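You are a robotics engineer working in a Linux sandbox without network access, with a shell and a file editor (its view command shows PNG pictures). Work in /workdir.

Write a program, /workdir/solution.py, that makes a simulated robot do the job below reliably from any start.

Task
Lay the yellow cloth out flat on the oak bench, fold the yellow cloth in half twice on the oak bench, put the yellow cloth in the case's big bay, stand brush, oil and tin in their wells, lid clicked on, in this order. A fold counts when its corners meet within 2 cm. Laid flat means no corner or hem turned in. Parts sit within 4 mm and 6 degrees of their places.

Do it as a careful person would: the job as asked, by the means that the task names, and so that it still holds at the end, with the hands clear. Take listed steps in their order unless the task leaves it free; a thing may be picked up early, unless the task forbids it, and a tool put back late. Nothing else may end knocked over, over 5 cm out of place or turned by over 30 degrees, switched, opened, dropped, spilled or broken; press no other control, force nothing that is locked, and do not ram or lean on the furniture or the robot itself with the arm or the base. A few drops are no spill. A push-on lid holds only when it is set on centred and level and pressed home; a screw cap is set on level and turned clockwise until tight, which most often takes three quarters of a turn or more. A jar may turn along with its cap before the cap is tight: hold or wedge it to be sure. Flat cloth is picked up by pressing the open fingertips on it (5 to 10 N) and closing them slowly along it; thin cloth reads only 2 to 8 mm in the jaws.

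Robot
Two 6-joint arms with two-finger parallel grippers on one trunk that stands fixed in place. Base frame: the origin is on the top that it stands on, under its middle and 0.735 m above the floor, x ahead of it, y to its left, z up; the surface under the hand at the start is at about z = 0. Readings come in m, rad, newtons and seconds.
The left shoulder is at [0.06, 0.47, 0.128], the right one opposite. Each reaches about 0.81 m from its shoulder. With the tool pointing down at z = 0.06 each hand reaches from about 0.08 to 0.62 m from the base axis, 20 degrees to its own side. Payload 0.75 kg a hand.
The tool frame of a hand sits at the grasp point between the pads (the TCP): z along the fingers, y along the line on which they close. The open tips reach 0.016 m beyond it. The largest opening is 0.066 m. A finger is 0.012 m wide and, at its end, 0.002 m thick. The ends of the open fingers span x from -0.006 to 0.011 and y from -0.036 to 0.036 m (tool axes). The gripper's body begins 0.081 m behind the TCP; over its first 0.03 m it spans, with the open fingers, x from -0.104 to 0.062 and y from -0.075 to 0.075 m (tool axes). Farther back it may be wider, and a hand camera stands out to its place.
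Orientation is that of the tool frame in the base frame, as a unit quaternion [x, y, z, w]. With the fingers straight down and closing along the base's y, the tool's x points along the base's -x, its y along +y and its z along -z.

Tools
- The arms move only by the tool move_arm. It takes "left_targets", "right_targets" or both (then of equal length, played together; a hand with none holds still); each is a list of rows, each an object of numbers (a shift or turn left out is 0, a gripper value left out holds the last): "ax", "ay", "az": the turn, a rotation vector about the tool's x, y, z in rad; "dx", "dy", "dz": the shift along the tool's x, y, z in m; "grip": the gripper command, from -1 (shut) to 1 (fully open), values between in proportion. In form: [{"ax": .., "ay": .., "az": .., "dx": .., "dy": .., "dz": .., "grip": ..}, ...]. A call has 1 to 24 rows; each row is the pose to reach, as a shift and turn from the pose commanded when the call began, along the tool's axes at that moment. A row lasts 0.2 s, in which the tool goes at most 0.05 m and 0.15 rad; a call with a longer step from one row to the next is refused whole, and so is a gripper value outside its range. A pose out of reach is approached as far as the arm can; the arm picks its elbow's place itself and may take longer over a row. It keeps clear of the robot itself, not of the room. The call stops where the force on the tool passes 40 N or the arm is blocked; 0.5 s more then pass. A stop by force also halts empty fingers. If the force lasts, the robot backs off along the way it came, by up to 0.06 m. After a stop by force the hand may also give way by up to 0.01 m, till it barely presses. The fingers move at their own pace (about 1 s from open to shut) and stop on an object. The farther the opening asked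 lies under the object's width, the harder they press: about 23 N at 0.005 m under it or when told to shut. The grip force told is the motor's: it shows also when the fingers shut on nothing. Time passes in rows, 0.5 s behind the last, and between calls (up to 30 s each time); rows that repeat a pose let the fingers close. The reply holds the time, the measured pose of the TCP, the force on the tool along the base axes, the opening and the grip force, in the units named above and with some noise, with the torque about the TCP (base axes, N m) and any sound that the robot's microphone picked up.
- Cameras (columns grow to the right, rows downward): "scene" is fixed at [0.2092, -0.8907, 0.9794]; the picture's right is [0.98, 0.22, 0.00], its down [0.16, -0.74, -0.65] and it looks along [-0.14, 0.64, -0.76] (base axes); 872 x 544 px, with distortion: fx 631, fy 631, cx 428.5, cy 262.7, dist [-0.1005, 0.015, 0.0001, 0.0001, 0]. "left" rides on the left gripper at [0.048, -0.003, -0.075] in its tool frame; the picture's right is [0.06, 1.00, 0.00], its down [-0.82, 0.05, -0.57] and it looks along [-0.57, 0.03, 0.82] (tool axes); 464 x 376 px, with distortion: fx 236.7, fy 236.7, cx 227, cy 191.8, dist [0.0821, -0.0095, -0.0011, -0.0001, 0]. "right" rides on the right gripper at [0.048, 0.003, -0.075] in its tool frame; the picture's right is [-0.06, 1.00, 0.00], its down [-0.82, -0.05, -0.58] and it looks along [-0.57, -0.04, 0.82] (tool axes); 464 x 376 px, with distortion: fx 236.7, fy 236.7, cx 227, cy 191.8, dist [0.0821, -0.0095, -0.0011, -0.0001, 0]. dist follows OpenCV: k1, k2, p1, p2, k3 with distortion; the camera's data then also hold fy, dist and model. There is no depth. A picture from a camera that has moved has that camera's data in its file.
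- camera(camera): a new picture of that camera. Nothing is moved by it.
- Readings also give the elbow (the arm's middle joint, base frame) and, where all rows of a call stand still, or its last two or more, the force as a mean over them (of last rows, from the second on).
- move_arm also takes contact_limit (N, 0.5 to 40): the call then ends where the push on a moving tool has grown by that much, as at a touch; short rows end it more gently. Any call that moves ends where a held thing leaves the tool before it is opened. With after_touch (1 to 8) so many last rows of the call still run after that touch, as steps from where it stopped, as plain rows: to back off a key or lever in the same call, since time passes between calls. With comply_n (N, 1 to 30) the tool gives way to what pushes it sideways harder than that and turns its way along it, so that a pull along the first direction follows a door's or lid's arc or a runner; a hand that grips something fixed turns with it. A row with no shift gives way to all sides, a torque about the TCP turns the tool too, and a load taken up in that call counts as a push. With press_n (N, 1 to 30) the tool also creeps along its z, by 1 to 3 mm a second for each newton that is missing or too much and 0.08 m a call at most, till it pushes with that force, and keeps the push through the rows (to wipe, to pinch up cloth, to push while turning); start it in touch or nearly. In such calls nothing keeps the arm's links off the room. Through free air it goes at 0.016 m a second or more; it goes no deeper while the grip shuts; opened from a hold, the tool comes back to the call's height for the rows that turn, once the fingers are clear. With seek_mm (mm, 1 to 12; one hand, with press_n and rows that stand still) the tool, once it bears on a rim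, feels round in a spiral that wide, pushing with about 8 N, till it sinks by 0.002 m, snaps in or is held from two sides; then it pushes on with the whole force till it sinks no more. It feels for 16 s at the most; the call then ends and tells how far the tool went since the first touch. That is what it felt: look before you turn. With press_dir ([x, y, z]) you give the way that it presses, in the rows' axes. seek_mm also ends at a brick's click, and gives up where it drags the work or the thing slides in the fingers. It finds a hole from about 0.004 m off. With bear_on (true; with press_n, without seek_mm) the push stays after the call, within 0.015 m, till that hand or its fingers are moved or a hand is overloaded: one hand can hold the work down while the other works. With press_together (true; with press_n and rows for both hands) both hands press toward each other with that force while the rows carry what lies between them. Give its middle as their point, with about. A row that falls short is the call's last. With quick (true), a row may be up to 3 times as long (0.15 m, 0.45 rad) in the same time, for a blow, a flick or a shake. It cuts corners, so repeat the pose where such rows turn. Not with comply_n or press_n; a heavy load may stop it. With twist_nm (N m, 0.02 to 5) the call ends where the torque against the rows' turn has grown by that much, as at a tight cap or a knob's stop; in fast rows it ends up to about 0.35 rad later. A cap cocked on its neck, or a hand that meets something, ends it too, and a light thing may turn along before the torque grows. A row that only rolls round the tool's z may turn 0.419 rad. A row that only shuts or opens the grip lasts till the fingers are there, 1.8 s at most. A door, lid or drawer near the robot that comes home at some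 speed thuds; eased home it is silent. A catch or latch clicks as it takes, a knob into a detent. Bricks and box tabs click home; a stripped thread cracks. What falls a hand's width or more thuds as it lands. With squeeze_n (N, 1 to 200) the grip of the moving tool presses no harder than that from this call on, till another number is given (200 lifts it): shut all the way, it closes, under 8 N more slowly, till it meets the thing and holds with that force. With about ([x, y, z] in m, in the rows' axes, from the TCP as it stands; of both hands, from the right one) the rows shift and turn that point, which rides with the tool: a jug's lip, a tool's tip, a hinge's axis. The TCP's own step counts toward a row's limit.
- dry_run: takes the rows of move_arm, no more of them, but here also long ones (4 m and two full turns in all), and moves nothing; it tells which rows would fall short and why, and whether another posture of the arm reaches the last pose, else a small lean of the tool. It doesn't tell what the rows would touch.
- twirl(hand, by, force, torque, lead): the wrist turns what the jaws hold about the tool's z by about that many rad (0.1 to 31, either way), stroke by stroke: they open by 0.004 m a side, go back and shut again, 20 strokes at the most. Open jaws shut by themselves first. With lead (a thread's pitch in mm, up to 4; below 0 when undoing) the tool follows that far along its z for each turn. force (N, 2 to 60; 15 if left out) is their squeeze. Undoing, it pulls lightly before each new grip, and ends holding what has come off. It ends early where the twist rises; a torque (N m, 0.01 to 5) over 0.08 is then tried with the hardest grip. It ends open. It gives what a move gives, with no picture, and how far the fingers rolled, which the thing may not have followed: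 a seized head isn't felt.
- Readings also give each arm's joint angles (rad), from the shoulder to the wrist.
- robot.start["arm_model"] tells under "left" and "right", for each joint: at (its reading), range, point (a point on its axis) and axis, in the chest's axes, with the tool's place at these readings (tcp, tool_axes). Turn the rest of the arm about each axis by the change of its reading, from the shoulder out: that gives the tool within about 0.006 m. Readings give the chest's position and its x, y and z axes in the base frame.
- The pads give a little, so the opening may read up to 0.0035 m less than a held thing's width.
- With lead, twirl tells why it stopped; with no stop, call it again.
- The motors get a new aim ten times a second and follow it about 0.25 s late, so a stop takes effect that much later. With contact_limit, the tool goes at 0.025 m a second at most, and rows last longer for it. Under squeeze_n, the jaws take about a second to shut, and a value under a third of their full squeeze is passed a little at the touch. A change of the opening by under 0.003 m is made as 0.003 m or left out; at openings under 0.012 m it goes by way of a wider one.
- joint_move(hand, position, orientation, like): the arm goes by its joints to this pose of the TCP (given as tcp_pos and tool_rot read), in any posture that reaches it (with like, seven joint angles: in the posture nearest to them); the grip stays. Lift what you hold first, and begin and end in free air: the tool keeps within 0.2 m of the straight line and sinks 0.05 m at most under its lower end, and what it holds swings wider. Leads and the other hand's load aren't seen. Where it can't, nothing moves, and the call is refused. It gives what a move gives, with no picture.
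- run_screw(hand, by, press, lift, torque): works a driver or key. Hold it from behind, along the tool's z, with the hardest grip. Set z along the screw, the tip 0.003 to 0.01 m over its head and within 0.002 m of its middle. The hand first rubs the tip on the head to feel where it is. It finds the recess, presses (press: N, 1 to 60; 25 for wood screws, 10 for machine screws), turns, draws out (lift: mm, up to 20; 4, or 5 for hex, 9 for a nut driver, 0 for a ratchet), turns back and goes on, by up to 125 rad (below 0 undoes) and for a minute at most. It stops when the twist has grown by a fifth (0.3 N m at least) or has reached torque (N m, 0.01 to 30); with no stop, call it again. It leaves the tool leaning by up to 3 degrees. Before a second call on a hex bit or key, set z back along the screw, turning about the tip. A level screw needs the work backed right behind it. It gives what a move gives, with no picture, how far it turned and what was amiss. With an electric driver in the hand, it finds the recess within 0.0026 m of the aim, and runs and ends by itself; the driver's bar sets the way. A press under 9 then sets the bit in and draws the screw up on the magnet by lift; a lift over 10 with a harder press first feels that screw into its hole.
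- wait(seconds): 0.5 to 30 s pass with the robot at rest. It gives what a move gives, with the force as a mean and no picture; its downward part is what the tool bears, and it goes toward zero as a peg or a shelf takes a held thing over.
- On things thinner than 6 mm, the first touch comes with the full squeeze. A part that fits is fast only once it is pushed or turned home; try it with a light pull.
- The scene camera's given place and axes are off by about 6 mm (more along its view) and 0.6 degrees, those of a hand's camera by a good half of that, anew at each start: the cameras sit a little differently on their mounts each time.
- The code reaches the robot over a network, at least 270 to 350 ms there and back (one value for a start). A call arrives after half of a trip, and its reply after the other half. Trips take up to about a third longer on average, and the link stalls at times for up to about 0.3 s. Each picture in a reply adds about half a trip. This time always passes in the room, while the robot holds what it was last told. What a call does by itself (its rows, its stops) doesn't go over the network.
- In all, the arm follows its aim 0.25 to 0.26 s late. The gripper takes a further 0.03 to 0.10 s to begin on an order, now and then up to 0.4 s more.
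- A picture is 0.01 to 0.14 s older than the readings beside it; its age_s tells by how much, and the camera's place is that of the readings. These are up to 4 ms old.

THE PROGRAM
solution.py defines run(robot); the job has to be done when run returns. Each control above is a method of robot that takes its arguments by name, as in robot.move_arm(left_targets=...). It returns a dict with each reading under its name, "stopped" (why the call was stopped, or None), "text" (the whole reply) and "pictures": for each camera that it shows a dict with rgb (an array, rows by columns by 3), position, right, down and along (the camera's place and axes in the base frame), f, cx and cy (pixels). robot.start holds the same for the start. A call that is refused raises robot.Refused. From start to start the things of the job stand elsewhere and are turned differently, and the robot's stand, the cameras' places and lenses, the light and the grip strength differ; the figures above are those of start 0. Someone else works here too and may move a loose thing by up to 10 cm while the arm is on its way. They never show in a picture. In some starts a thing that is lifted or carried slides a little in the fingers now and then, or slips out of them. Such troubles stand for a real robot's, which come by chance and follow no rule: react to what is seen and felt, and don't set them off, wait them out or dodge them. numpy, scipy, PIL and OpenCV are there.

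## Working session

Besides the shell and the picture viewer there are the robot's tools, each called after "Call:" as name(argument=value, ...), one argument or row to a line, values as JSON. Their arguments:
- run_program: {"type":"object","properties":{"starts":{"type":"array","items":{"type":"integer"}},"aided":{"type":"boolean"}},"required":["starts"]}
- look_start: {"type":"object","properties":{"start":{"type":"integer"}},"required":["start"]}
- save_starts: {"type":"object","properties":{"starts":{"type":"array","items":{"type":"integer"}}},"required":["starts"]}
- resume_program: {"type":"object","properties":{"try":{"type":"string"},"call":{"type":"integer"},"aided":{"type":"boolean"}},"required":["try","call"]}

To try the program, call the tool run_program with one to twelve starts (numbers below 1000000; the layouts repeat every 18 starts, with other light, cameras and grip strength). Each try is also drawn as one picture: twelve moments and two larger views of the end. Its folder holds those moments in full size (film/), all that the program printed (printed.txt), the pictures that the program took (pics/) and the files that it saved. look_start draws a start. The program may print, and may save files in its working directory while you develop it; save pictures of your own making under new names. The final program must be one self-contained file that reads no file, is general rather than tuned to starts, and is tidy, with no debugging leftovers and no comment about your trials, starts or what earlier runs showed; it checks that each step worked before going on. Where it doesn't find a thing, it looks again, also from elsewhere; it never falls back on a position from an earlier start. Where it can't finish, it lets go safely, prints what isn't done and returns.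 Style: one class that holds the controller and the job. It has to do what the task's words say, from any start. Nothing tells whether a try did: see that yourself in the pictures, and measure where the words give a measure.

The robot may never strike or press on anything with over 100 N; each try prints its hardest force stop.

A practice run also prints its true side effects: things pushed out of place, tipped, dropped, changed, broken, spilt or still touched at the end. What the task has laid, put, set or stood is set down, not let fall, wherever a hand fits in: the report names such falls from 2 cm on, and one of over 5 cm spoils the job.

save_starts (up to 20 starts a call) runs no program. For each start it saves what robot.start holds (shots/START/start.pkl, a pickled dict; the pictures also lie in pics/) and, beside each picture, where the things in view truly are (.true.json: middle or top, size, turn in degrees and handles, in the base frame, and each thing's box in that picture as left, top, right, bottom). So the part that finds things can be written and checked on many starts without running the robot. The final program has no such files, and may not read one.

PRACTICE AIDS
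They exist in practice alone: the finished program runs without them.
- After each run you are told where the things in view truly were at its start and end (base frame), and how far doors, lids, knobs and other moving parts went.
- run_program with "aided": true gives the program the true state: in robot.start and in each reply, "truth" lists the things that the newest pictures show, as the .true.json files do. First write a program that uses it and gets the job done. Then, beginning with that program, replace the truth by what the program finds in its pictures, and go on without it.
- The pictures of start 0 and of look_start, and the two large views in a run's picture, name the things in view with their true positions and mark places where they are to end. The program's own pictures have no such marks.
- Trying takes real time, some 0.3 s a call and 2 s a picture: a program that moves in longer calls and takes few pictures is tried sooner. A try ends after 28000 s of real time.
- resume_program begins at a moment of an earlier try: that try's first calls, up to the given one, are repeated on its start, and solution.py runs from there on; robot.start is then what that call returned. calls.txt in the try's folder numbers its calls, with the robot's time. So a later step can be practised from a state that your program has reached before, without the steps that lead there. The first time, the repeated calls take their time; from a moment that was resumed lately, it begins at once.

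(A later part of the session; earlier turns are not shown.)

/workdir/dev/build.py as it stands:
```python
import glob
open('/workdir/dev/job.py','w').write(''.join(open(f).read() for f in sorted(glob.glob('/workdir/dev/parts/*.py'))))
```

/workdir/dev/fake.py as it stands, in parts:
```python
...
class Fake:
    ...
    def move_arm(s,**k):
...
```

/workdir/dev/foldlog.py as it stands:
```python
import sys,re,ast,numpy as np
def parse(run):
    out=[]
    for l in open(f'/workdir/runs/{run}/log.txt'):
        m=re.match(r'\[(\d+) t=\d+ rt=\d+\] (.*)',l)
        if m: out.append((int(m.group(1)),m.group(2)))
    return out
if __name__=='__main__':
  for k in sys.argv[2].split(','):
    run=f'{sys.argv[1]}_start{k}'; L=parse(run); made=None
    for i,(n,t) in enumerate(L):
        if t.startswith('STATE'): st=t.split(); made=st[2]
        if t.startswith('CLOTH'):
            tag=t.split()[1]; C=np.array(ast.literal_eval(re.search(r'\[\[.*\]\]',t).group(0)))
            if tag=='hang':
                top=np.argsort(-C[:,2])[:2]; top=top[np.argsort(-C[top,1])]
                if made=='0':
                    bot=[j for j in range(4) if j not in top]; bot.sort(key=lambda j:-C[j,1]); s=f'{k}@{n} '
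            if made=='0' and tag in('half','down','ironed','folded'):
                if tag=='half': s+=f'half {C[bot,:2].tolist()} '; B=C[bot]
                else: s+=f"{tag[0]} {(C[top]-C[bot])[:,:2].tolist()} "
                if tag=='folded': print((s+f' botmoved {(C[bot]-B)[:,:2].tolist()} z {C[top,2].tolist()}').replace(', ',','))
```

```bash
cd /workdir/dev; cat parts/90_work.py hooks.py exp4.py exp5.py exp6.py; cat /workdir/solution.py; cat /tmp/r3.py
```

```text
    # ------------------------------------------------------------------ the job

    def clear_hands(self):
        """Set down whatever the hands still hold, and take them out of the way."""
        for hand in HANDS:
            tip, rotation = self.pose(hand)
            if self.reading[f"{hand}_grip_force"] > 5 and self.opening(hand) > 0.0005:
                self.go(hand, (at(tip, min(tip[2], 0.07)), rotation), step=0.01, contact_limit=15)
                self.descend(hand, 0.07)
                self.let_go(hand)
        self.park(*HANDS)

    def work(self):
        to_do = ["cloth", "brush", "oil", "tin", "lid"]
        try:
            self.cal()
            self.find(*THINGS)
            self.clear_bench()
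            self.ck('cleared')
            self.pack_cloth()
            to_do.remove("cloth")
            self.ck('cloth')
            for name in to_do[:]:
                self.pack(name)
                to_do.remove(name)
        except (Unfinished, self.robot.Refused) as trouble:
            print(f"Stopped: {trouble}. Not packed: {', '.join(to_do)}.")
        self.clear_hands()


def run(robot):
    Job(robot).work()
import sys,time,pickle,copy,traceback,os; sys.path.insert(0,'/workdir/dev')
from job import *
import job as J
np.set_printoptions(precision=4, suppress=True, linewidth=170)
class Dev(Job):
    """logging wrapper: log.txt, log.pkl (views), checkpoints ck_<call>.pkl"""
    def __init__(s,robot,resume=None):
        if resume:
            s.__dict__.update(pickle.load(open(resume,'rb'))); s.robot=robot
            if 'left_tcp_pos' in robot.start: s.reading=robot.start
        else:
            s.n=0; s.truth=robot.start.get('truth'); s.start0=robot.start; Job.__init__(s,robot)
        s.views=[]; s.t0=time.time(); s.f=open('log.txt','w',buffering=1); s.tag=''
    def say(s,*a): print(f"[{s.n} t={s.reading['clock']:.0f} rt={time.time()-s.t0:.0f}]",*a,file=s.f)
    def note(s,*a): s.say(*a)
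    def call(s,control,**k):
        s.n+=1; r=Job.call(s,control,**k)
        if r.get('truth'): s.truth=r['truth']
        if control!='camera':
            ex=[l[:150] for l in r['text'].split('\n') if l and not l.startswith(('left_','right_','chest','clock','stops so far','left joints','right joints'))]
            if ex: s.say('   !',ex)
        return r
    def thing(s,name):
        for t in s.truth or []:
            if t['name'].endswith(name): return t
    def look(s,camera):
        v=Job.look(s,camera); cl=s.thing('cloth')
        e={k:x for k,x in v.__dict__.items() if k in('camera','dist','lens','given','angles','opening','pos','rot','tool')}
        e.update(png=cv2.imencode('.png',v.rgb)[1],tag=s.tag or sys._getframe(1).f_code.co_name,truth=s.truth,n=s.n); s.views.append(e)
        s.say(f'  pic {len(s.views)-1} {camera} {e["tag"]}',(cl['own_corners'],cl['lies_open']) if cl else ''); s.tag=''
        return v
    def pic(s,camera,tag=''): s.tag=tag or '-'; return s.look(camera)
    def st(s,h,tag=''):
        r=s.reading; p=s.pose(h)[0]; s.say(tag,h,p,'off',((p-s.arms[h].goal[0])*1e3).round(1),'F',r[h+'_force'],'open',r[h+'_opening'],r[h+'_grip_force'])
    def cal(s):
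        """cached calibration"""
        import hashlib
        key=hashlib.md5(np.round(s.start0['pictures']['scene']['position'],4).tobytes()+np.round(s.start0['left_tcp_pos'],2).tobytes()).hexdigest()[:8]
        f=f'/workdir/cache/{key}.pkl'
        if os.path.exists(f):
            s.__dict__.update(pickle.load(open(f,'rb')))
            for h in HANDS: s.sync(h)
            s.park(*HANDS)
        else:
            s.calibrate()
            s.say([(x.view.camera[0],len(x.points),round(float(np.sqrt(np.mean(s.misfit(x,s.case,None)**2))),1)) for x in s.sightings if x.thing=='case'])
            for x in s.sightings:
                for k in ('rgb','light','redness','yellowness','case_red','robot'): x.view.__dict__.pop(k,None)
            pickle.dump({k:getattr(s,k) for k in ('errors','case','wood','sightings')},open(f,'wb'))
            s.park(*HANDS)
        s.say('case',s.case); [s.say(k,(v*1e3).round(0)) for k,v in s.errors.items()]
    def state(s):
        d={k:v for k,v in s.__dict__.items() if k not in('robot','views','f','t0')}
        return d
    def ck(s,tag=''):
        pickle.dump(s.state(),open(f'ck_{s.n}.pkl','wb')); s.say('CHECKPOINT',tag,s.n)
    def finish(s):
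        d=s.state(); d['sightings']=[]
        pickle.dump(dict(views=s.views,state=d),open('log.pkl','wb')); s.say('END')
def launch(cls,robot,resume=None):
    s=cls(robot,resume)
    try: s.work()
    except Exception: traceback.print_exc(file=s.f); print(traceback.format_exc().strip().split("\n")[-1][:100])
    finally: s.finish()
class Off(Job):
    """offline replay of logged views"""
    def __init__(s,run):
        L=pickle.load(open(f'/workdir/runs/{run}/log.pkl','rb')); s.__dict__.update(L['state']); s.L=L['views']
    def note(s,*a): print(*a)
    def view(s,i,relocate=True):
        e=s.L[i]; v=SimpleNamespace(**e); v.rgb=cv2.imdecode(e['png'],1)
        if relocate: s.locate(v,s.errors[v.camera])
        s.colour(v); return v
    def thing(s,name,i=None):
        for e in (s.L if i is None else [s.L[i]]):
            for t in e['truth'] or []:
                if t['name'].endswith(name): return t
from exp import *
import re
def here(): return int(re.search(r'start(\d+)',os.getcwd()).group(1)) if 'start' in os.getcwd() else -1
FULL={'brush':'brush','oil':'bottle','tin':'wax tin','lid':'lid'}
mm=lambda a:np.round(np.asarray(a)*1e3).astype(int).tolist()
class M(Dev):
    C=Base.C; T=Base.T
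    def __init__(s,*a):
        Dev.__init__(s,*a); s.maps=[]; s.i0=0
    def gaps(s,tag):
        T=s.T(); s.C(tag); s.say('GAPS',tag,[(i,j,int(norm(T[i]-T[j])*1e3)) for i,j in combinations(range(4),2) if norm(T[i]-T[j])<0.12])
    def roll_log(s,hands,tag):
        for h in hands:
            t,r=s.pose(h); s.say('ROLL',tag,h,(t*1e3).round(1),'rise %.0f'%(r[2,1]*1e3),'Fz',s.reading[h+'_force'][2],'T %.2f'%(np.array(s.reading[h+'_wrist_torque'])@r[:,0]),s.opening(h))
        s.C(tag)
    def survey_cloth(s,*a,**k):
        s.i0=len(s.views); return Dev.survey_cloth(s,*a,**k)
    def state_log(s,cl,b,seen,made):
        s.gaps('survey'); s.say('STATE seen',seen,'made',made,'area',round(cl.area,4),'open',s.thing('cloth')['lies_open'],b and (mm(b.sides),mm(b.bulge),mm(b.blunt),b.points.round(1).tolist()))
        s.maps.append(dict(views=range(s.i0,len(s.views)),tips=None,truth=s.T(),tag=f'{seen}')); s.made=made; s.ck('survey')
    def tr(s,name):
        t=s.thing(FULL[name])
        if t: s.__dict__.setdefault('last',{})[name]=t
        return s.last[name]
    def tt(s,name,hand,goal=None):
        t=s.tr(name); f=at(t['centre'],t['foot_top_z'][0]); tip,R=s.pose(hand)
        s.say('   TRUE',name,(f*1e3).round(),'tilt',t['tilt'],'model-true',((tip+R@s.held-f)*1e3).round(1),'' if goal is None else ('true-goal',((f-goal)*1e3).round(1)))
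    def true_feet(s):
        for n in THINGS:
            try: t=s.tr(n); s.feet[n]=at(t['centre'],0)
            except Exception: s.say('no truth',n)
class N(M):
    def old(s,run,n):
        o=Off(run); m=[m for m in o.maps if o.L[m['views'][-1]]['n']==n][0]
        cl=s.map_cloth([o.view(i) for i in m['views']],0.003+LAYER*(s.made or 0)); return cl,s.fit_box(cl)
    def slow_pinch(s,hand,bite,force=8,stages=(0.0,.3,.55,.8,1.0)):
        s.travel(hand, at(bite.spot, 0.0) - 0.06 * bite.rotation[:, 2], bite.rotation, OPEN, height=0.09)
        s.aim_bite(bite, s.sight_tip(hand,bite), bite.layers)
        spot, rotation, opening = bite.spot, bite.rotation, bite.opening
        s.go(hand, *[(at(spot, z), rotation, opening) for z in (0.035, 0.006 + LAYER * bite.layers)], step=0.008)
        last=0
        for st in stages:
            position, axes = s.arms[hand].command
            shares=np.zeros(4) if st==0 else np.linspace(last,st,4)[1:]
            s.send({hand: [(position + (share-last) * at(bite.grip - spot, 0.0), axes, (1 - share) * opening) for share in shares]}, press_n=force, press_dir=s.press_way(hand),bear_on=True)
            last=st; s.st(hand,f'stage {st}'); s.C(); s.pic(hand,f'{st}')
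        for z in (0.025,0.06,0.12):
            s.go(hand,(at(bite.grip+0.3*(z-.025)*along(bite.inward),z),rotation),step=0.02); s.C(f'z{z}'); s.pic(hand,f'z{z}')
    def edge_trial(s,hand,point,inward,sense,opening=0.06,outside=0.008,roll=0.06,force=8,pics=True,lift=0.09):
        tip=cloth_tip(np.array(point),inward,2,False,opening); tip.outside=outside
        b=s.plan_bite(hand,tip,sense); s.make_room(other(hand),(at(b.spot,.05),b.rotation))
        s.travel(hand, at(b.spot, 0.06), b.rotation, OPEN, height=0.09)
        s.aim_bite(b, s.sight_tip(hand,b), 2)
        R=hand_down(b.yaw,b.tilt*along(b.yaw)+roll*along(inward)); s.C('before')
        s.go(hand, *[(at(b.spot, z), R, opening) for z in (0.035, 0.008)], step=0.008)
        position, axes = s.arms[hand].command
        shares = np.r_[np.zeros(4), np.linspace(0, 1, int(opening / 0.007) + 1), np.ones(3)]
        s.send({hand: [(position + share * at(b.grip - b.spot, 0.0), axes, (1 - share) * opening) for share in shares]}, press_n=force, press_dir=s.press_way(hand))
        s.st(hand,f'closed tilt {b.tilt} grip {mm(b.grip)}'); s.C('closed'); pics and s.pic(hand,'closed')
        g=s.pose(hand)[0][:2]
        s.go(hand,(at(g,0.025),R),(at(g+0.025*along(inward),lift),R),step=0.015); s.C('up'); s.pic(hand,'up')
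        s.go(hand,(at(g,0.025),R),(at(g,0.01),R),step=0.015)
        s.go(hand,(at(g-0.012*along(inward),0.01),R,0.024),(at(g-0.02*along(inward),0.02),R,0.024),(at(g-0.04*along(inward),0.035),R,0.024),(at(g-0.04*along(inward),0.06),R,OPEN),step=0.006); s.C('released')
        pics and s.pic(hand,'rel')
    def watch(s,target,tip=(.37,.0,.07),hand='left'):
        tip=np.array(tip); best=max(((min(s.slack(hand,tip,R),.3)-.1*abs(d),R) for d in (0,.3,-.3,.6,-.6) for R in [hand_viewing(tip,np.array(target),heading(np.array(target)-tip)+np.pi+d)]),key=lambda e:e[0])
        best2=max(((min(s.slack(hand,tip,R),.3)-.1*abs(d),R) for d in (0,.3,-.3,.6,-.6) for R in [hand_viewing(tip,np.array(target),heading(np.array(target)-tip)+d)]),key=lambda e:e[0])
        R=best2[1] if best2[0]>0.03 else best[1]
        s.travel(hand,tip,R,OPEN,height=.1)
    def roll_pinch(s,hand,b,h,cap=0.015,force=8,stages=((0,.0),(0,.3),(.3,.6),(.6,1.)),eye='left'):
        s.travel(hand, at(b.spot, 0.06), b.rotation, OPEN, height=0.09)
        s.aim_bite(b, s.sight_tip(hand,b), b.layers); w=b.opening
        def P(share):
            roll=h/np.clip((1-share)*w,cap,w-b.outside-.006)
            return at(b.spot+share*(b.grip-b.spot),0), hand_down(b.yaw,b.tilt*along(b.yaw)+roll*along(b.inward))
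        s.go(hand, *[(at(b.spot, z), P(0)[1], w) for z in (0.035, 0.011)], step=0.008)
        for a,e in stages:
            position, axes = s.arms[hand].command; t0,R0=P(a)
            shares=np.r_[np.zeros(4*(a==0)),np.linspace(a,e,int((e-a)*w/.006)+2)[1:],np.ones(4*(e==1))]
            rows=[(position+(t-R@TIP)-(t0-R0@TIP),R@R0.T@axes,(1-k)*w) for k in shares for t,R in [P(k)]]
            s.send({hand:rows},press_n=force,press_dir=s.press_way(hand),**({'bear_on':True} if e<1 else {}))
            s.st(hand,f'stage {e}'); eye and s.pic(eye,f'{e}'); s.pic(hand,f'{e}')
        s.go(hand,(at(b.grip,0.02),b.rotation),(at(b.grip+0.01*along(b.inward),0.055),b.rotation),step=0.012); s.st(hand,'up'); s.C('up'); eye and s.pic(eye,'up'); s.pic(hand,'up')
from exp4 import *
class P(M):
    def tt(s,plan,tag):
        name=plan.name
        try: t=s.tr(name)
        except Exception: return s.say('no truth',name)
        f=at(t['centre'],t['foot_top_z'][0]); line=f'{tag} {name} true {mm(f)} tilt {t["tilt"]} model {mm(s.held_foot(plan))} open {s.opening(plan.hand)} F {s.reading[plan.hand+"_force"]}'
        c=s.thing('care case')
        if c and f[1]<-.15:
            cs=np.r_[c['centre'][:2],np.radians(c['yaw']+90)]
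            if name=='lid' and s.thing('wax tin'): g=np.array(s.thing('wax tin')['centre'])
            else: g=s.from_case([*WELLS[name if name!='lid' else 'tin'][:2],0],cs)
            line+=f' OFF {mm((f-g)[:2])} case {mm(cs[:2])},{c["yaw"]}'
        s.say(line)
    def rel(s,plan,foot,seen):
        if foot is None or seen is None or not s.truth: return
        try:
            t=s.tr(plan.name); c=s.thing('care case'); cs=np.r_[c['centre'][:2],np.radians(c['yaw']+90)]
            g=np.array(s.tr('tin')['centre']) if plan.name=='lid' else s.from_case([*WELLS[plan.name][:2],0],cs)
            e=((foot-seen)-(np.array(t['centre'])-g))[:2]; f=-unit(plan.last[:2,0])
            s.say('REL',plan.name,'measured-true fwd %.1f left %.1f'%(e@f*1e3,cross(f,e)*1e3),'dz',mm(foot[2]-t['foot_top_z'][0]),'tilt',t['tilt'])
        except Exception as x: s.say('rel?',repr(x))
    def things(s):
        for n in THINGS:
            t=s.thing(FULL[n]); s.say('  final',n,t and (mm(t['centre']),t['tilt'],t['foot_top_z']),'model',mm(s.feet.get(n,np.zeros(3))))
from exp5 import *
class Q(N):
    def fix(s):
        for k,v in dict(floor=dict.fromkeys(HANDS,0.),chance=np.random.default_rng(0),heard='',missed=[],packed=[],heap=None,retry=False).items(): s.__dict__.setdefault(k,v)
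    def result(s,spot,z,tag):
        cl=s.survey_cloth(np.array(spot),z); box=s.fit_box(cl); s.state_log(cl,box,s.count_folds(cl,box),tag); return cl,box
import sys; sys.path.insert(0,'/workdir/dev')
from exp6 import *
class Exp(Q):
    def work(s):
        s.fix(); s.heap=None; cl,box=s.old('040_start13',87); s.C('start')
        p=s.plan_fold(FOLDS[0],box)
        if not p or not s.fold(FOLDS[0],p): return
        cl,box=s.result((.26,.05),.005,1)
        p=s.plan_fold(FOLDS[1],box)
        if not p or not s.fold(FOLDS[1],p): return
        cl,box=s.result((.26,-.03),.008,2)
        s.stow(box); s.lies_in_bay()
def run(robot): launch(Exp,robot,'/workdir/runs/040_start13/ck_87.pkl')
import sys; sys.path.insert(0,'/workdir/dev'); sys.path.insert(0,'/workdir')
from fake import *
from exp6 import *
os.chdir('/workdir/tmp')
F=Fake(13); ck='/workdir/runs/040_start13/ck_87.pkl'
r=pickle.load(open(ck,'rb'))['reading']; F.r.update({k:v for k,v in r.items() if k not in('text','stopped','pictures')}); F.start.update(F.r)
s=Q(F,ck); s.fix(); s.heap=None; s.sight_tip=lambda h,b:b.point; s.holds_cloth=lambda *h:True
op=s.pair
def pair(*a,**k):
    P=op(*a,**k); s.say('PAIR',[mm(P[h][0]) for h in HANDS],[P[h][1][:2,2].round(2).tolist() for h in HANDS],mm([hands_gap(*P.values())]+[room_gap(*p) for p in P.values()]),[round(float(s.slack(h,*P[h])),2) for h in HANDS]); return P
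s.pair=pair
for k,C in ((0,[[.19,-.108],[.5,-.1],[.492,.204],[.182,.202]]),(0,[[.135,-.122],[.445,-.122],[.445,.19],[.135,.19]]),(1,[[.18,-.108],[.335,-.104],[.328,.204],[.172,.202]])):
  C=np.array(C); box=SimpleNamespace(corners=C,tips=C)
  t=time.time(); p=s.plan_fold(FOLDS[k],box)
  if p: s.fold(FOLDS[k],p)
  print(time.time()-t)
print(''.join(l[:170] for l in open('log.txt') if 'PLAN' in l or 'tight' in l or 'PAIR' in l))
```

```bash
cd /workdir/dev; python3 build.py; python3 /tmp/r3.py | cut -c1-170; cat t11.py; cat l.sh; cat exp.py | head -40
```

```text
0.41637277603149414
0.3883681297302246
0.4468812942504883
[87 t=189 rt=0] PLAN [(-2.34, 0.0, -0.77), (2.37, 0.0, 0.8)]
[96 t=214 rt=0] PAIR [[206, 186, 40], [211, -92, 40]] [[0.0, 0.0], [0.0, 0.0]] [90, 109, 69] [0.55, 0.89]
[96 t=214 rt=0] PAIR [[166, 186, 100], [171, -92, 100]] [[0.0, 0.0], [0.0, 0.0]] [48, 92, 59] [0.43, 0.95]
[96 t=214 rt=0] PAIR [[126, 185, 150], [130, -93, 150]] [[0.0, 0.0], [0.0, 0.0]] [40, 78, 44] [0.35, 0.8]
[97 t=217 rt=0] PAIR [[153, 185, 120], [157, -92, 120]] [[0.2, -0.29], [0.19, 0.3]] [121, 105, 54] [0.18, 0.68]
[100 t=219 rt=0] PAIR [[151, 184, 120], [159, -94, 120]] [[-0.42, -0.3], [-0.44, 0.27]] [119, 154, 112] [0.39, 0.96]
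[101 t=221 rt=0] PAIR [[196, 185, 110], [204, -93, 110]] [[-0.33, -0.21], [-0.35, 0.2]] [123, 186, 142] [0.45, 0.91]
[102 t=223 rt=0] PAIR [[228, 186, 90], [236, -92, 90]] [[-0.15, -0.09], [-0.15, 0.09]] [112, 184, 147] [0.5, 0.94]
[103 t=224 rt=0] PAIR [[256, 186, 62], [264, -91, 62]] [[0.0, 0.0], [0.0, 0.0]] [90, 188, 155] [0.56, 0.86]
[104 t=226 rt=0] PAIR [[284, 187, 36], [292, -91, 36]] [[0.0, 0.0], [0.0, 0.0]] [90, 212, 182] [0.62, 0.78]
[105 t=228 rt=0] PAIR [[290, 187, 13], [298, -90, 13]] [[0.0, 0.0], [0.0, 0.0]] [90, 217, 188] [0.65, 0.74]
[119 t=247 rt=0] PLAN [(-2.36, 0.0, -0.79), (2.36, 0.0, 0.79)]
[128 t=271 rt=0] PAIR [[158, 174, 40], [158, -106, 40]] [[0.0, 0.0], [0.0, 0.0]] [92, 66, 24] [0.55, 0.84]
[128 t=271 rt=0] PAIR [[143, 174, 100], [143, -106, 100]] [[0.0, 0.0], [0.0, 0.0]] [50, 65, 35] [0.45, 0.97]
[128 t=271 rt=0] PAIR [[128, 174, 150], [128, -106, 150]] [[0.0, 0.0], [0.0, 0.0]] [42, 72, 46] [0.39, 0.82]
[129 t=274 rt=0] PAIR [[155, 174, 120], [155, -106, 120]] [[0.2, -0.29], [0.2, 0.29]] [123, 98, 58] [0.22, 0.68]
[132 t=275 rt=1] PAIR [[155, 174, 120], [155, -106, 120]] [[-0.43, -0.29], [-0.43, 0.29]] [121, 163, 115] [0.42, 0.98]
[133 t=277 rt=1] PAIR [[200, 174, 110], [200, -106, 110]] [[-0.34, -0.2], [-0.34, 0.2]] [125, 182, 144] [0.48, 0.94]
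[134 t=279 rt=1] PAIR [[232, 174, 90], [232, -106, 90]] [[-0.15, -0.09], [-0.15, 0.09]] [114, 180, 148] [0.53, 0.98]
[135 t=281 rt=1] PAIR [[260, 174, 62], [260, -106, 62]] [[0.0, 0.0], [0.0, 0.0]] [92, 184, 156] [0.59, 0.91]
[136 t=282 rt=1] PAIR [[288, 174, 36], [288, -106, 36]] [[0.0, 0.0], [0.0, 0.0]] [92, 208, 183] [0.65, 0.83]
[137 t=284 rt=1] PAIR [[294, 174, 13], [294, -106, 13]] [[0.0, 0.0], [0.0, 0.0]] [92, 213, 188] [0.68, 0.78]
[151 t=303 rt=1] PLAN [(-0.76, 0.0, -2.33), (3.95, -0.6, -0.76)]
[161 t=328 rt=1] PAIR [[313, 162, 35], [189, 159, 35]] [[-0.27, -0.01], [-0.06, 0.33]] [29, 170, 66] [0.73, 0.22]
[161 t=328 rt=1] PAIR [[314, 122, 75], [190, 119, 75]] [[-0.17, -0.0], [0.01, 0.19]] [26, 165, 42] [0.76, 0.23]
[162 t=331 rt=1] PAIR [[313, 63, 120], [189, 60, 120]] [[-0.74, -0.19], [0.27, -0.1]] [102, 93, 17] [0.28, 0.14]
[165 t=333 rt=1] PAIR [[313, 63, 120], [189, 60, 120]] [[-0.54, 0.06], [0.23, 0.44]] [88, 124, -3] [0.16, 0.61]
[166 t=335 rt=1] PAIR [[314, 18, 110], [190, 15, 110]] [[-0.36, -0.03], [0.17, 0.35]] [69, 151, 16] [0.2, 0.68]
[167 t=337 rt=1] PAIR [[315, -14, 90], [191, -17, 90]] [[-0.1, 0.01], [0.16, 0.15]] [25, 190, 28] [0.17, 0.87]
[168 t=338 rt=1] PAIR [[316, -42, 62], [192, -45, 62]] [[-0.16, -0.09], [0.21, 0.01]] [37, 182, 22] [0.12, 0.85]
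[169 t=340 rt=1] PAIR [[316, -70, 36], [192, -73, 36]] [[-0.12, -0.18], [0.21, 0.01]] [35, 186, 23] [0.16, 0.82]
[170 t=341 rt=1] PAIR [[316, -76, 17], [193, -79, 17]] [[-0.13, -0.18], [0.21, 0.01]] [35, 185, 24] [0.13, 0.76]

import sys; sys.path.insert(0,'/workdir/dev'); sys.path.insert(0,'/workdir')
from fake import *
import solution
os.chdir('/workdir/tmp')
E=solution.Exp
E.calibrate_on=lambda s,h,L:[s.aim(h,*x) for x in L]
E.cal=E.calibrate
E.ck=lambda s,t='':0
E.find=lambda s,*n:s.feet.update({k:np.array([.3+.05*i,.45,0]) for i,k in enumerate(n)})
E.pack=lambda s,n:0
E.follow_case=lambda s,*a:True
E.sight_tip=lambda s,h,b:b.point
seq=iter([None,None,0,1,2,2,2,None,None,None,None]+[None]*20)
boxes=iter([None,None,[[.47,.18],[.17,.18],[.17,-.12],[.47,-.12]],[[.33,.22],[.175,.22],[.175,-.08],[.33,-.08]],[[.33,.07],[.175,.07],[.175,-.08],[.33,-.08]]]+[None]*20)
def fb(s,cl):
    c=next(boxes)
    if c is None: return None
    c=np.array(c); return SimpleNamespace(corners=c,tips=c,sides=np.ones(4),bulge=0.,blunt=np.zeros(4),points=np.zeros(4))
E.fit_box=fb
E.count_folds=lambda s,c,b:next(seq)
first=[1]
E.choose_spread=lambda s,c:(first.pop() and None) if first else Job.choose_spread(s,c)
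E.left_behind=lambda s,h,b:False
E.corner_ahead=lambda s,v,sd,l,z:np.array([l+.08,(.25 if sd>0 else -.055) if z<.003 else (.04 if sd>0 else -.11)])
J.ROUNDS=6
solution.run(Fake(int(sys.argv[1]) if len(sys.argv)>1 else 7))
#!/bin/bash
# l.sh RUN [pattern to drop]
grep -v "stops so far.[^,]*,[^,]*$\|  pic \|CHECKPOINT" /workdir/runs/$1/log.txt | grep -v "${2:-zzzz}" | sed -E 's/ t=[0-9]+ rt=[0-9]+//; s/, /,/g; s/ +/ /g' | cut -c1-170
from hooks import *
class Base(Dev):
    def C(s,tag=''):
        t=s.thing('cloth'); s.say('CLOTH',tag,(np.array(t['own_corners'])*1000).round().astype(int).tolist(),t['lies_open'],t['top_z']); return np.array(t['own_corners'])[:,:2]
    def T(s): return np.array(s.thing('cloth')['own_corners'])
    def pdir(s,h):
        out=unit(s.pose(h)[0][:2]-s.arms[h].shoulder[:2]); return (s.arms[h].command[1].T@unit(at(-0.3*out,-1))).tolist()
    def pinch(s,h,xy,R,opening=0.055,press=8):
        s.travel(h,at(xy,0.025),R,opening,height=0.05)
        r=s.go(h,(at(xy,0.008),R),step=0.006)
        s.set_jaws([h],[opening]*5+list(np.linspace(opening,0,int(opening/0.007)+1))[1:]+[0],press_n=press,press_dir=s.pdir(h)); s.st(h,'closed')
        s.go(h,(at(xy,0.016),R),(at(xy,0.016),R))
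        return s.opening(h)>0.0005
```

```bash
cd /workdir/dev; cat earstat.py; python3 earstat.py 2>&1 | tail -40 | cut -c1-220; grep -h "pinch" ../runs/052_start*/log.txt | awk '{print $NF}' | sort -n | uniq -c | tr '\n' ';' | sed 's/  */ /g'
```

```text
import sys,re,ast,glob,numpy as np
from foldlog import parse
def run(r):
    out=[]; last=None
    for n,t in parse(r):
        if t.startswith('CLOTH') and ' span ' in t:
            C=np.array(ast.literal_eval(re.search(r'\[\[.*\]\]',t).group(0))); w=t.split()
            out.append(f"s{float(w[2])*1e3:.0f}:"+','.join(f'c{i}{C[i,2]-340:+d}' for i in range(4) if C[i,2]>280)+f"({float(w[3])*1e3:.1f},{float(w[4])*1e3:.1f})")
        if t.startswith('CLOTH survey'):
            C=np.array(ast.literal_eval(re.search(r'\[\[.*\]\]',t).group(0))); op=float(t.split()[-2])
            s=np.linalg.norm(C-np.roll(C,-1,0),axis=1); short=[i for i in range(4) if max(s[i],s[i-1])<293]
            out.append(f"| {op*100:.0f}"+(f" EAR{short}" if op>.9 and short else ''))
    return out
for k in sys.argv[2].split(','):
    try: print(k,' '.join(run(f'{sys.argv[1]}_start{k}')[:int(sys.argv[3])]))
    except Exception as e: print(k,e)
Traceback (most recent call last):
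  File "/workdir/dev/earstat.py", line 14, in <module>
    for k in sys.argv[2].split(','):
             ~~~~~~~~^^^
IndexError: list index out of range
 2 0.0; 2 0.0011; 7 0.0014; 9 0.0015; 42 0.0016; 46 0.0017; 51 0.0018; 25 0.0019; 32 0.002; 7 0.0021; 8 0.0022; 7 0.0023; 2 0.0024; 5 0.0025; 1 0.0026; 1 0.0027; 2 0.0028; 1 0.0029; 1 0.0031; 1 0.0032; 1 0.0039; 1 0.0041; 1 0.0078; 1 0.008; 1 0.0084; 1 0.0086; 1 0.0115;
```

```bash
cd /workdir/dev; ls ../runs | grep ^052; python3 earstat.py 052 $(ls ../runs | grep ^052 | sed 's/.*start//' | tr '\n' ',' | sed 's/,$//') 22 | cut -c1-520
```

```text
052_start1
052_start11
052_start12
052_start13
052_start14
052_start2
052_start3
052_start4
052_start5
052_start6
1 | 33 s208:c0-29,c3-7(1.8,1.8) | 91 EAR[0, 1] s252:c1-10,c2+17(1.8,2.8) | 98 EAR[1] s277:c0-4,c3-6(1.8,1.8) | 99 EAR[1] s276:c1-6,c2+20(1.8,1.8) | 99 EAR[1] s279:c0-2,c3-1(1.8,1.8) | 99 EAR[1] s245:c1+0,c2+19(1.8,1.8) | 98 EAR[1] s272:c0+8,c3-3(1.8,1.8) | 97 EAR[1] s276:c1-4,c2+20(1.8,1.8) | 98 EAR[1] s264:c2+11,c3+5(1.8,1.8) | 98 EAR[1] s257:c0+1,c1-5(1.8,8.4) | 98 EAR[1] s274:c2+9,c3-7(1.8,1.8)
11 | 34 s205:c3-9(1.7,2.0) | 88 s237:c1-27,c2+17(1.7,1.7) | 97 EAR[1] s273:c0-4,c3-2(1.7,1.7) | 97 EAR[1] s265:c1-5,c2+21(1.7,2.0) | 98 EAR[1] s266:c0+7,c3-5(1.7,1.7) | 99 EAR[1] s252:c1-9,c2+19(1.7,1.7) | 98 EAR[1] s270:c0+4,c3-4(1.7,1.7) | 100 s272:c1-3,c2+12(1.7,2.0) | 98 EAR[1] s270:c0-3,c3-3(1.7,1.7) | 98 EAR[1] s248:c1-10,c2+19(1.7,1.7) | 97 EAR[1] s269:c0-2,c3+0(1.7,2.0)
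12 | 35 s347:c1-28,c3+9(1.6,1.8) | 43 s276:c0-2,c1+0(1.6,1.6) | 84 s274:c0-3,c1+7(1.4,2.0) | 90 s269:c0-2,c3-7(1.4,1.8) | 99 s276:c1-2,c2-6(1.6,1.6) | 97 | 49 | 29 | 29 | 29 | 22 s234:c0-2,c1-18(2.4,1.8) | 48 s275:c0+5(8.4,1.8) | 71 s230:c0-3,c3-6(1.8,1.8) | 84
13 | 30 s299:c1-32,c3+19(1.5,2.0) | 46 s200:c1-37,c2-9(2.0,2.0) | 58 s240:c0-4,c1-8(1.1,2.5) | 66 s268:c2+7,c3+5(2.0,1.8) | 92 | 50 | 28 | 26 s82:(2.2,2.2) | 26 s199:c0+17,c1-15(1.5,4.1) | 32 s234:c2+10,c3-6(1.4,2.2) | 65 s224:c2+19,c3+24(1.5,2.8) | 65 s249:c2+19,c3-8(2.0,7.8) | 95
14 | 30 s270:c2-9,c3+10(1.6,1.9) | 84 s275:c0+16,c1-18(1.6,1.9) | 98 | 48 s271:c2+15,c3-13(2.2,1.9) | 96 EAR[3] s276:c0+11,c1-5(1.6,1.9) | 98 s264:c2+15,c3-3(1.9,1.9) | 98 EAR[3] s263:c0+16,c1+4(1.6,1.6) | 98 EAR[3] s248:c2+16,c3-10(1.9,1.6) | 98 EAR[3] s266:c0+16,c1+5(1.6,1.6) | 98 EAR[3] s280:c2+8,c3-8(2.2,1.9) | 97 EAR[3] s263:c0+16,c1-1(3.0,1.9) | 97 EAR[0, 3]
2 | 30 s336:c1-29,c3+8(1.8,1.8) | 44 s319:c1-47(0.0,4.0) | 41 s342:c1-43,c3-6(2.0,2.0) | 46 s287:c0-7,c3+27(1.8,3.5) | 79 s276:c0+21,c3+2(1.8,1.8) | 97 EAR[0] | 74 s282:c1-51,c2-1(2.0,2.2) | 76 s289:c0+5,c3+12(2.2,1.8) | 97 | 52 | 42 s130:c0-5,c1+24(2.0,2.5) | 60 s162:c2+6,c3-7(1.8,2.2) | 65
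3 | 28 | 28 s207:c0-28,c3-9(2.0,2.0) | 84 s282:c2-8,c3-19(1.4,2.2) | 98 | 51 | 27 | 27 | 27 | 27 | 27 | 27 | 27 | 27 | 27
4 | 26 s340:c1-5,c3+0(2.0,2.0) | 40 s283:c0-8,c1-37(1.4,2.3) | 87 s292:c0-7,c1-35(1.7,1.7) | 86 s279:c0-6,c3+23(1.7,2.3) | 93 EAR[1] s279:c2+17,c3+8(1.7,1.7) | 97 | 72 s273:c0-21,c1-10(2.0,2.3) | 77 s291:c0-10,c1-36(2.0,2.9) | 81 s282:c2-5,c3+15(1.7,2.9) | 100 | 50 | 40 s98:c1-27,c2-1(2.9,1.7) | 38
5 | 33 s341:c1-41,c3+14(1.6,1.6) | 50 s270:c0+22,c1-23(1.5,2.2) | 93 EAR[1] s282:c0+24,c3-4(1.6,1.8) | 97 EAR[1] s245:c1-12,c2+15(1.6,1.6) | 98 EAR[1] s283:c0+12,c3-7(1.1,1.8) | 98 EAR[1] s278:c1-3,c2+19(1.8,1.6) | 98 EAR[1] s284:c0+11,c3-6(1.6,1.8) | 98 EAR[1] s248:c1+0,c2+18(1.6,1.6) | 98 EAR[1] s275:c0+9,c3+3(1.1,1.8) | 99 EAR[0, 1] s274:c1-1,c2+15(1.9,1.8) | 98 EAR[1] s277:c0+17,c3+0(1.6,1.8)
6 | 32 s341:c1-29,c3-2(1.7,1.7) | 42 s286:c0+19,c1-29(1.7,2.7) | 64 s286:c0+17,c1-31(1.7,11.8) | 95 s287:c0+18,c3+7(3.4,1.9) | 99 | 78 s281:c1-9,c2-38(2.1,1.9) | 74 s279:c0-6,c3-2(2.3,1.9) | 98 | 75 s287:c0+9,c3-19(3.6,2.5) | 83 s283:c0+2,c3-15(1.9,2.3) | 83 s285:c0+16,c3-35(1.9,2.1) | 81 s281:c1+4,c2+13(2.1,3.2)
```

```bash
cd /workdir; ls runs | tail -22 | tr '\n' ' '; for r in $(ls -d runs/05[3-9]* runs/06*); do echo "$r $(grep -o "launch(Exp,robot,'[^']*'" $r/solution.py | cut -d/ -f4,5)"; done
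```

```text
052_start4 052_start5 052_start6 053_start13 054_start13 055_start13 056_start13 057_start13 058_start13 059_start13 060_start13 061_start13 062_start13 063_start13 064_start13 065_start13 066_start13 067_start1 068_start1 069_start13 070_start13 071_start13 runs/053_start13 040_start13/ck_120.pkl'
runs/054_start13 040_start13/ck_120.pkl'
runs/055_start13 040_start13/ck_120.pkl'
runs/056_start13 040_start13/ck_120.pkl'
runs/057_start13 040_start13/ck_120.pkl'
runs/058_start13 040_start13/ck_87.pkl'
runs/059_start13 040_start13/ck_87.pkl'
runs/060_start13 040_start13/ck_87.pkl'
runs/061_start13 040_start13/ck_87.pkl'
runs/062_start13 040_start13/ck_120.pkl'
runs/063_start13 040_start13/ck_120.pkl'
runs/064_start13 040_start13/ck_120.pkl'
runs/065_start13 040_start13/ck_120.pkl'
runs/066_start13 040_start13/ck_120.pkl'
runs/067_start1 052_start1/ck_170.pkl'
runs/068_start1 052_start1/ck_170.pkl'
runs/069_start13 040_start13/ck_87.pkl'
```

```bash
cd /workdir; cat > solution.py <<'E'
def run(robot):
    out=[]
    for mm in (0.7,1.0,1.4,1.8,2.4,3.4):
        robot.move_arm(left_targets=[{"grip":-0.6}]*2)
        r=robot.move_arm(left_targets=[{"grip":2*mm/66-1}]*5)
        out.append((mm,r["left_opening"],r["left_grip_force"]))
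    print(out)
E
```

```text
(no output)
```

Call:
run_program(
  starts=[13],
  aided=true,
)

```text
start 13: the program ran to its end; ended at 22 s after 12 calls; force stops 0; side effects: none; picture: runs/072_start13/film.png
truly, at the start (base frame, m): yellow cloth middle [0.238, 0.033, 0.016], its own corners [[0.206, 0.069, 0.001], [0.161, -0.026, 0.001], [0.299, -0.038, 0.001], [0.265, 0.174, 0.002]], 30% lying open; oak bench top [0.225, 0.035, 0.0], turned -90.0 degrees; small wax tin middle [-0.005, 0.255, 0.013], turned 74.0 degrees; small oil bottle middle [0.24, 0.317, 0.04], turned -78.0 degrees; round polish brush middle [0.412, 0.261, 0.032], turned -137.0 degrees; small wax tin lid middle [0.277, 0.457, 0.006], turned 69.0 degrees; small carton of corners middle [0.59, -0.481, 0.025], turned -86.0 degrees; small carton of zip pulls middle [0.59, -0.403, 0.029], turned -90.0 degrees; small carton of sliders middle [0.59, -0.325, 0.033], turned -93.0 degrees; care case middle [0.24, -0.29, 0.016], turned -90.0 degrees; small carton of toggles middle [0.59, 0.331, 0.025], turned -85.0 degrees; small carton of clasps middle [0.59, 0.409, 0.029], turned -93.0 degrees
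truly, at the end (base frame, m): yellow cloth middle [0.238, 0.033, 0.016], its own corners [[0.206, 0.069, 0.001], [0.161, -0.026, 0.001], [0.299, -0.038, 0.001], [0.265, 0.174, 0.002]], 30% lying open; oak bench top [0.225, 0.035, 0.0], turned -90.0 degrees; small wax tin middle [-0.005, 0.255, 0.013], turned 74.0 degrees; small oil bottle middle [0.24, 0.317, 0.04], turned -78.0 degrees; round polish brush middle [0.412, 0.261, 0.032], turned -137.0 degrees; small wax tin lid middle [0.277, 0.457, 0.006], turned 69.0 degrees; small carton of corners middle [0.59, -0.481, 0.025], turned -86.0 degrees; small carton of zip pulls middle [0.59, -0.403, 0.029], turned -90.0 degrees; small carton of sliders middle [0.59, -0.325, 0.033], turned -93.0 degrees; care case middle [0.24, -0.29, 0.016], turned -90.0 degrees; small carton of toggles middle [0.59, 0.331, 0.025], turned -85.0 degrees; small carton of clasps middle [0.59, 0.409, 0.029], turned -93.0 degrees
[(0.7, 0.0, 25.6), (1.0, 0.0, 25.6), (1.4, 0.002, 0.1), (1.8, 0.002, 0.1), (2.4, 0.002, 0.0), (3.4, 0.0041, 0.0)]
```

```bash
cd /workdir/dev; grep -h "open 0\.00" ../runs/068_start1/log.txt ../runs/065_start13/log.txt ../runs/067_start1/log.txt | sed -E 's/ t=[0-9]+ rt=[0-9]+//' | cut -c1-150 | head -30; grep -n "squeeze" ../runs/068_start1/solution.py ../runs/065_start13/solution.py | cut -c1-200; ls ../sim
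```

```text
[178] closed right [ 0.4569 -0.0843  0.0082] off [-10.9  14.9   0.1] F [3.2, -1.3, 9.5] open 0.0021 22.8
[181] soft right [ 0.4529 -0.0871  0.0094] off [  0.1  -2.8 -10.6] F [6.9, 6.4, -3.8] open 0.0024 5.0
[182] d0.015 right [ 0.4601 -0.0982  0.0147] off [-3.4 -3.3 -6.8] F [-2.0, -0.7, -6.0] open 0.0024 5.5
[183] d0.03 right [ 0.4692 -0.1057  0.0187] off [-4.9 -0.2 -4.3] F [-3.2, -0.6, -4.7] open 0.0024 5.3
[184] d0.04 right [ 0.4745 -0.1102  0.0203] off [-6.6  2.4 -3.7] F [-4.2, -0.1, -3.7] open 0.0024 5.5
[186] d0.05 right [ 0.4795 -0.1148  0.0228] off [-8.7  4.8 -2.2] F [-7.4, 1.6, 0.7] open 0.0028 4.7
[187] d0.06 right [ 0.4833 -0.1175  0.0237] off [-12.    9.2  -2.3] F [-13.0, -1.4, -1.5] open 0.0032 5.1
[189] d0.075 right [ 0.4948 -0.1285  0.0248] off [-11.1   8.8  -2.7] F [-11.6, -0.3, -0.1] open 0.0053 3.4
[190] d0.09 right [ 0.4991 -0.1318  0.0268] off [-17.4  16.1  -2.2] F [-17.2, 0.6, -1.0] open 0.0059 5.3
[197] closed right [ 0.4569 -0.0806  0.0085] off [-12.3  15.7   0.3] F [3.2, 1.6, 10.8] open 0.0038 5.3
[200] soft right [ 0.4517 -0.0812  0.0102] off [-2.6  0.2 -9.8] F [4.0, 4.3, -2.6] open 0.0024 7.6
[201] d0.015 right [ 0.4608 -0.094   0.0124] off [-4.1 -2.  -9.1] F [-0.4, -0.5, -5.3] open 0.0024 7.7
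[202] d0.03 right [ 0.4726 -0.1047  0.016 ] off [-2.9 -2.  -7. ] F [-1.8, -1.5, -4.3] open 0.0024 7.9
[203] d0.04 right [ 0.4789 -0.1099  0.0187] off [-3.7 -0.1 -5.3] F [-2.9, -0.5, -4.7] open 0.0024 7.7
[205] d0.05 right [ 0.484  -0.1154  0.02  ] off [-5.6  1.4 -5. ] F [-1.0, 1.2, -4.5] open 0.0024 7.1
[206] d0.06 right [ 0.4895 -0.12    0.0227] off [-7.2  3.9 -3.3] F [-5.6, 0.6, -4.5] open 0.0024 7.6
[208] d0.075 right [ 0.4961 -0.1249  0.0247] off [-11.2   9.6  -2.8] F [-14.8, -1.1, -1.2] open 0.0024 7.9
[209] d0.09 right [ 0.5003 -0.129   0.025 ] off [-17.6  16.1  -4. ] F [-16.8, 0.7, -0.6] open 0.0024 8.2
[178] closed right [ 0.4054 -0.0978  0.0064] off [ 0.4 17.2 -1.8] F [-8.9, -10.7, 11.8] open 0.0018 23.4
../runs/068_start1/solution.py:16:            s.set_jaws([h],[0.]*3,squeeze_n=sq); s.st(h,'soft')
../runs/068_start1/solution.py:21:            s.set_jaws([h],[.02]*2,squeeze_n=200); s.go(h,(at(b.spot,.06),b.rotation,OPEN),step=.02); s.pic(h,'after'); s.C('after'); s.st('left')
a1.py
a2.py
cl.py
ear.py
ear2.py
s.py
```

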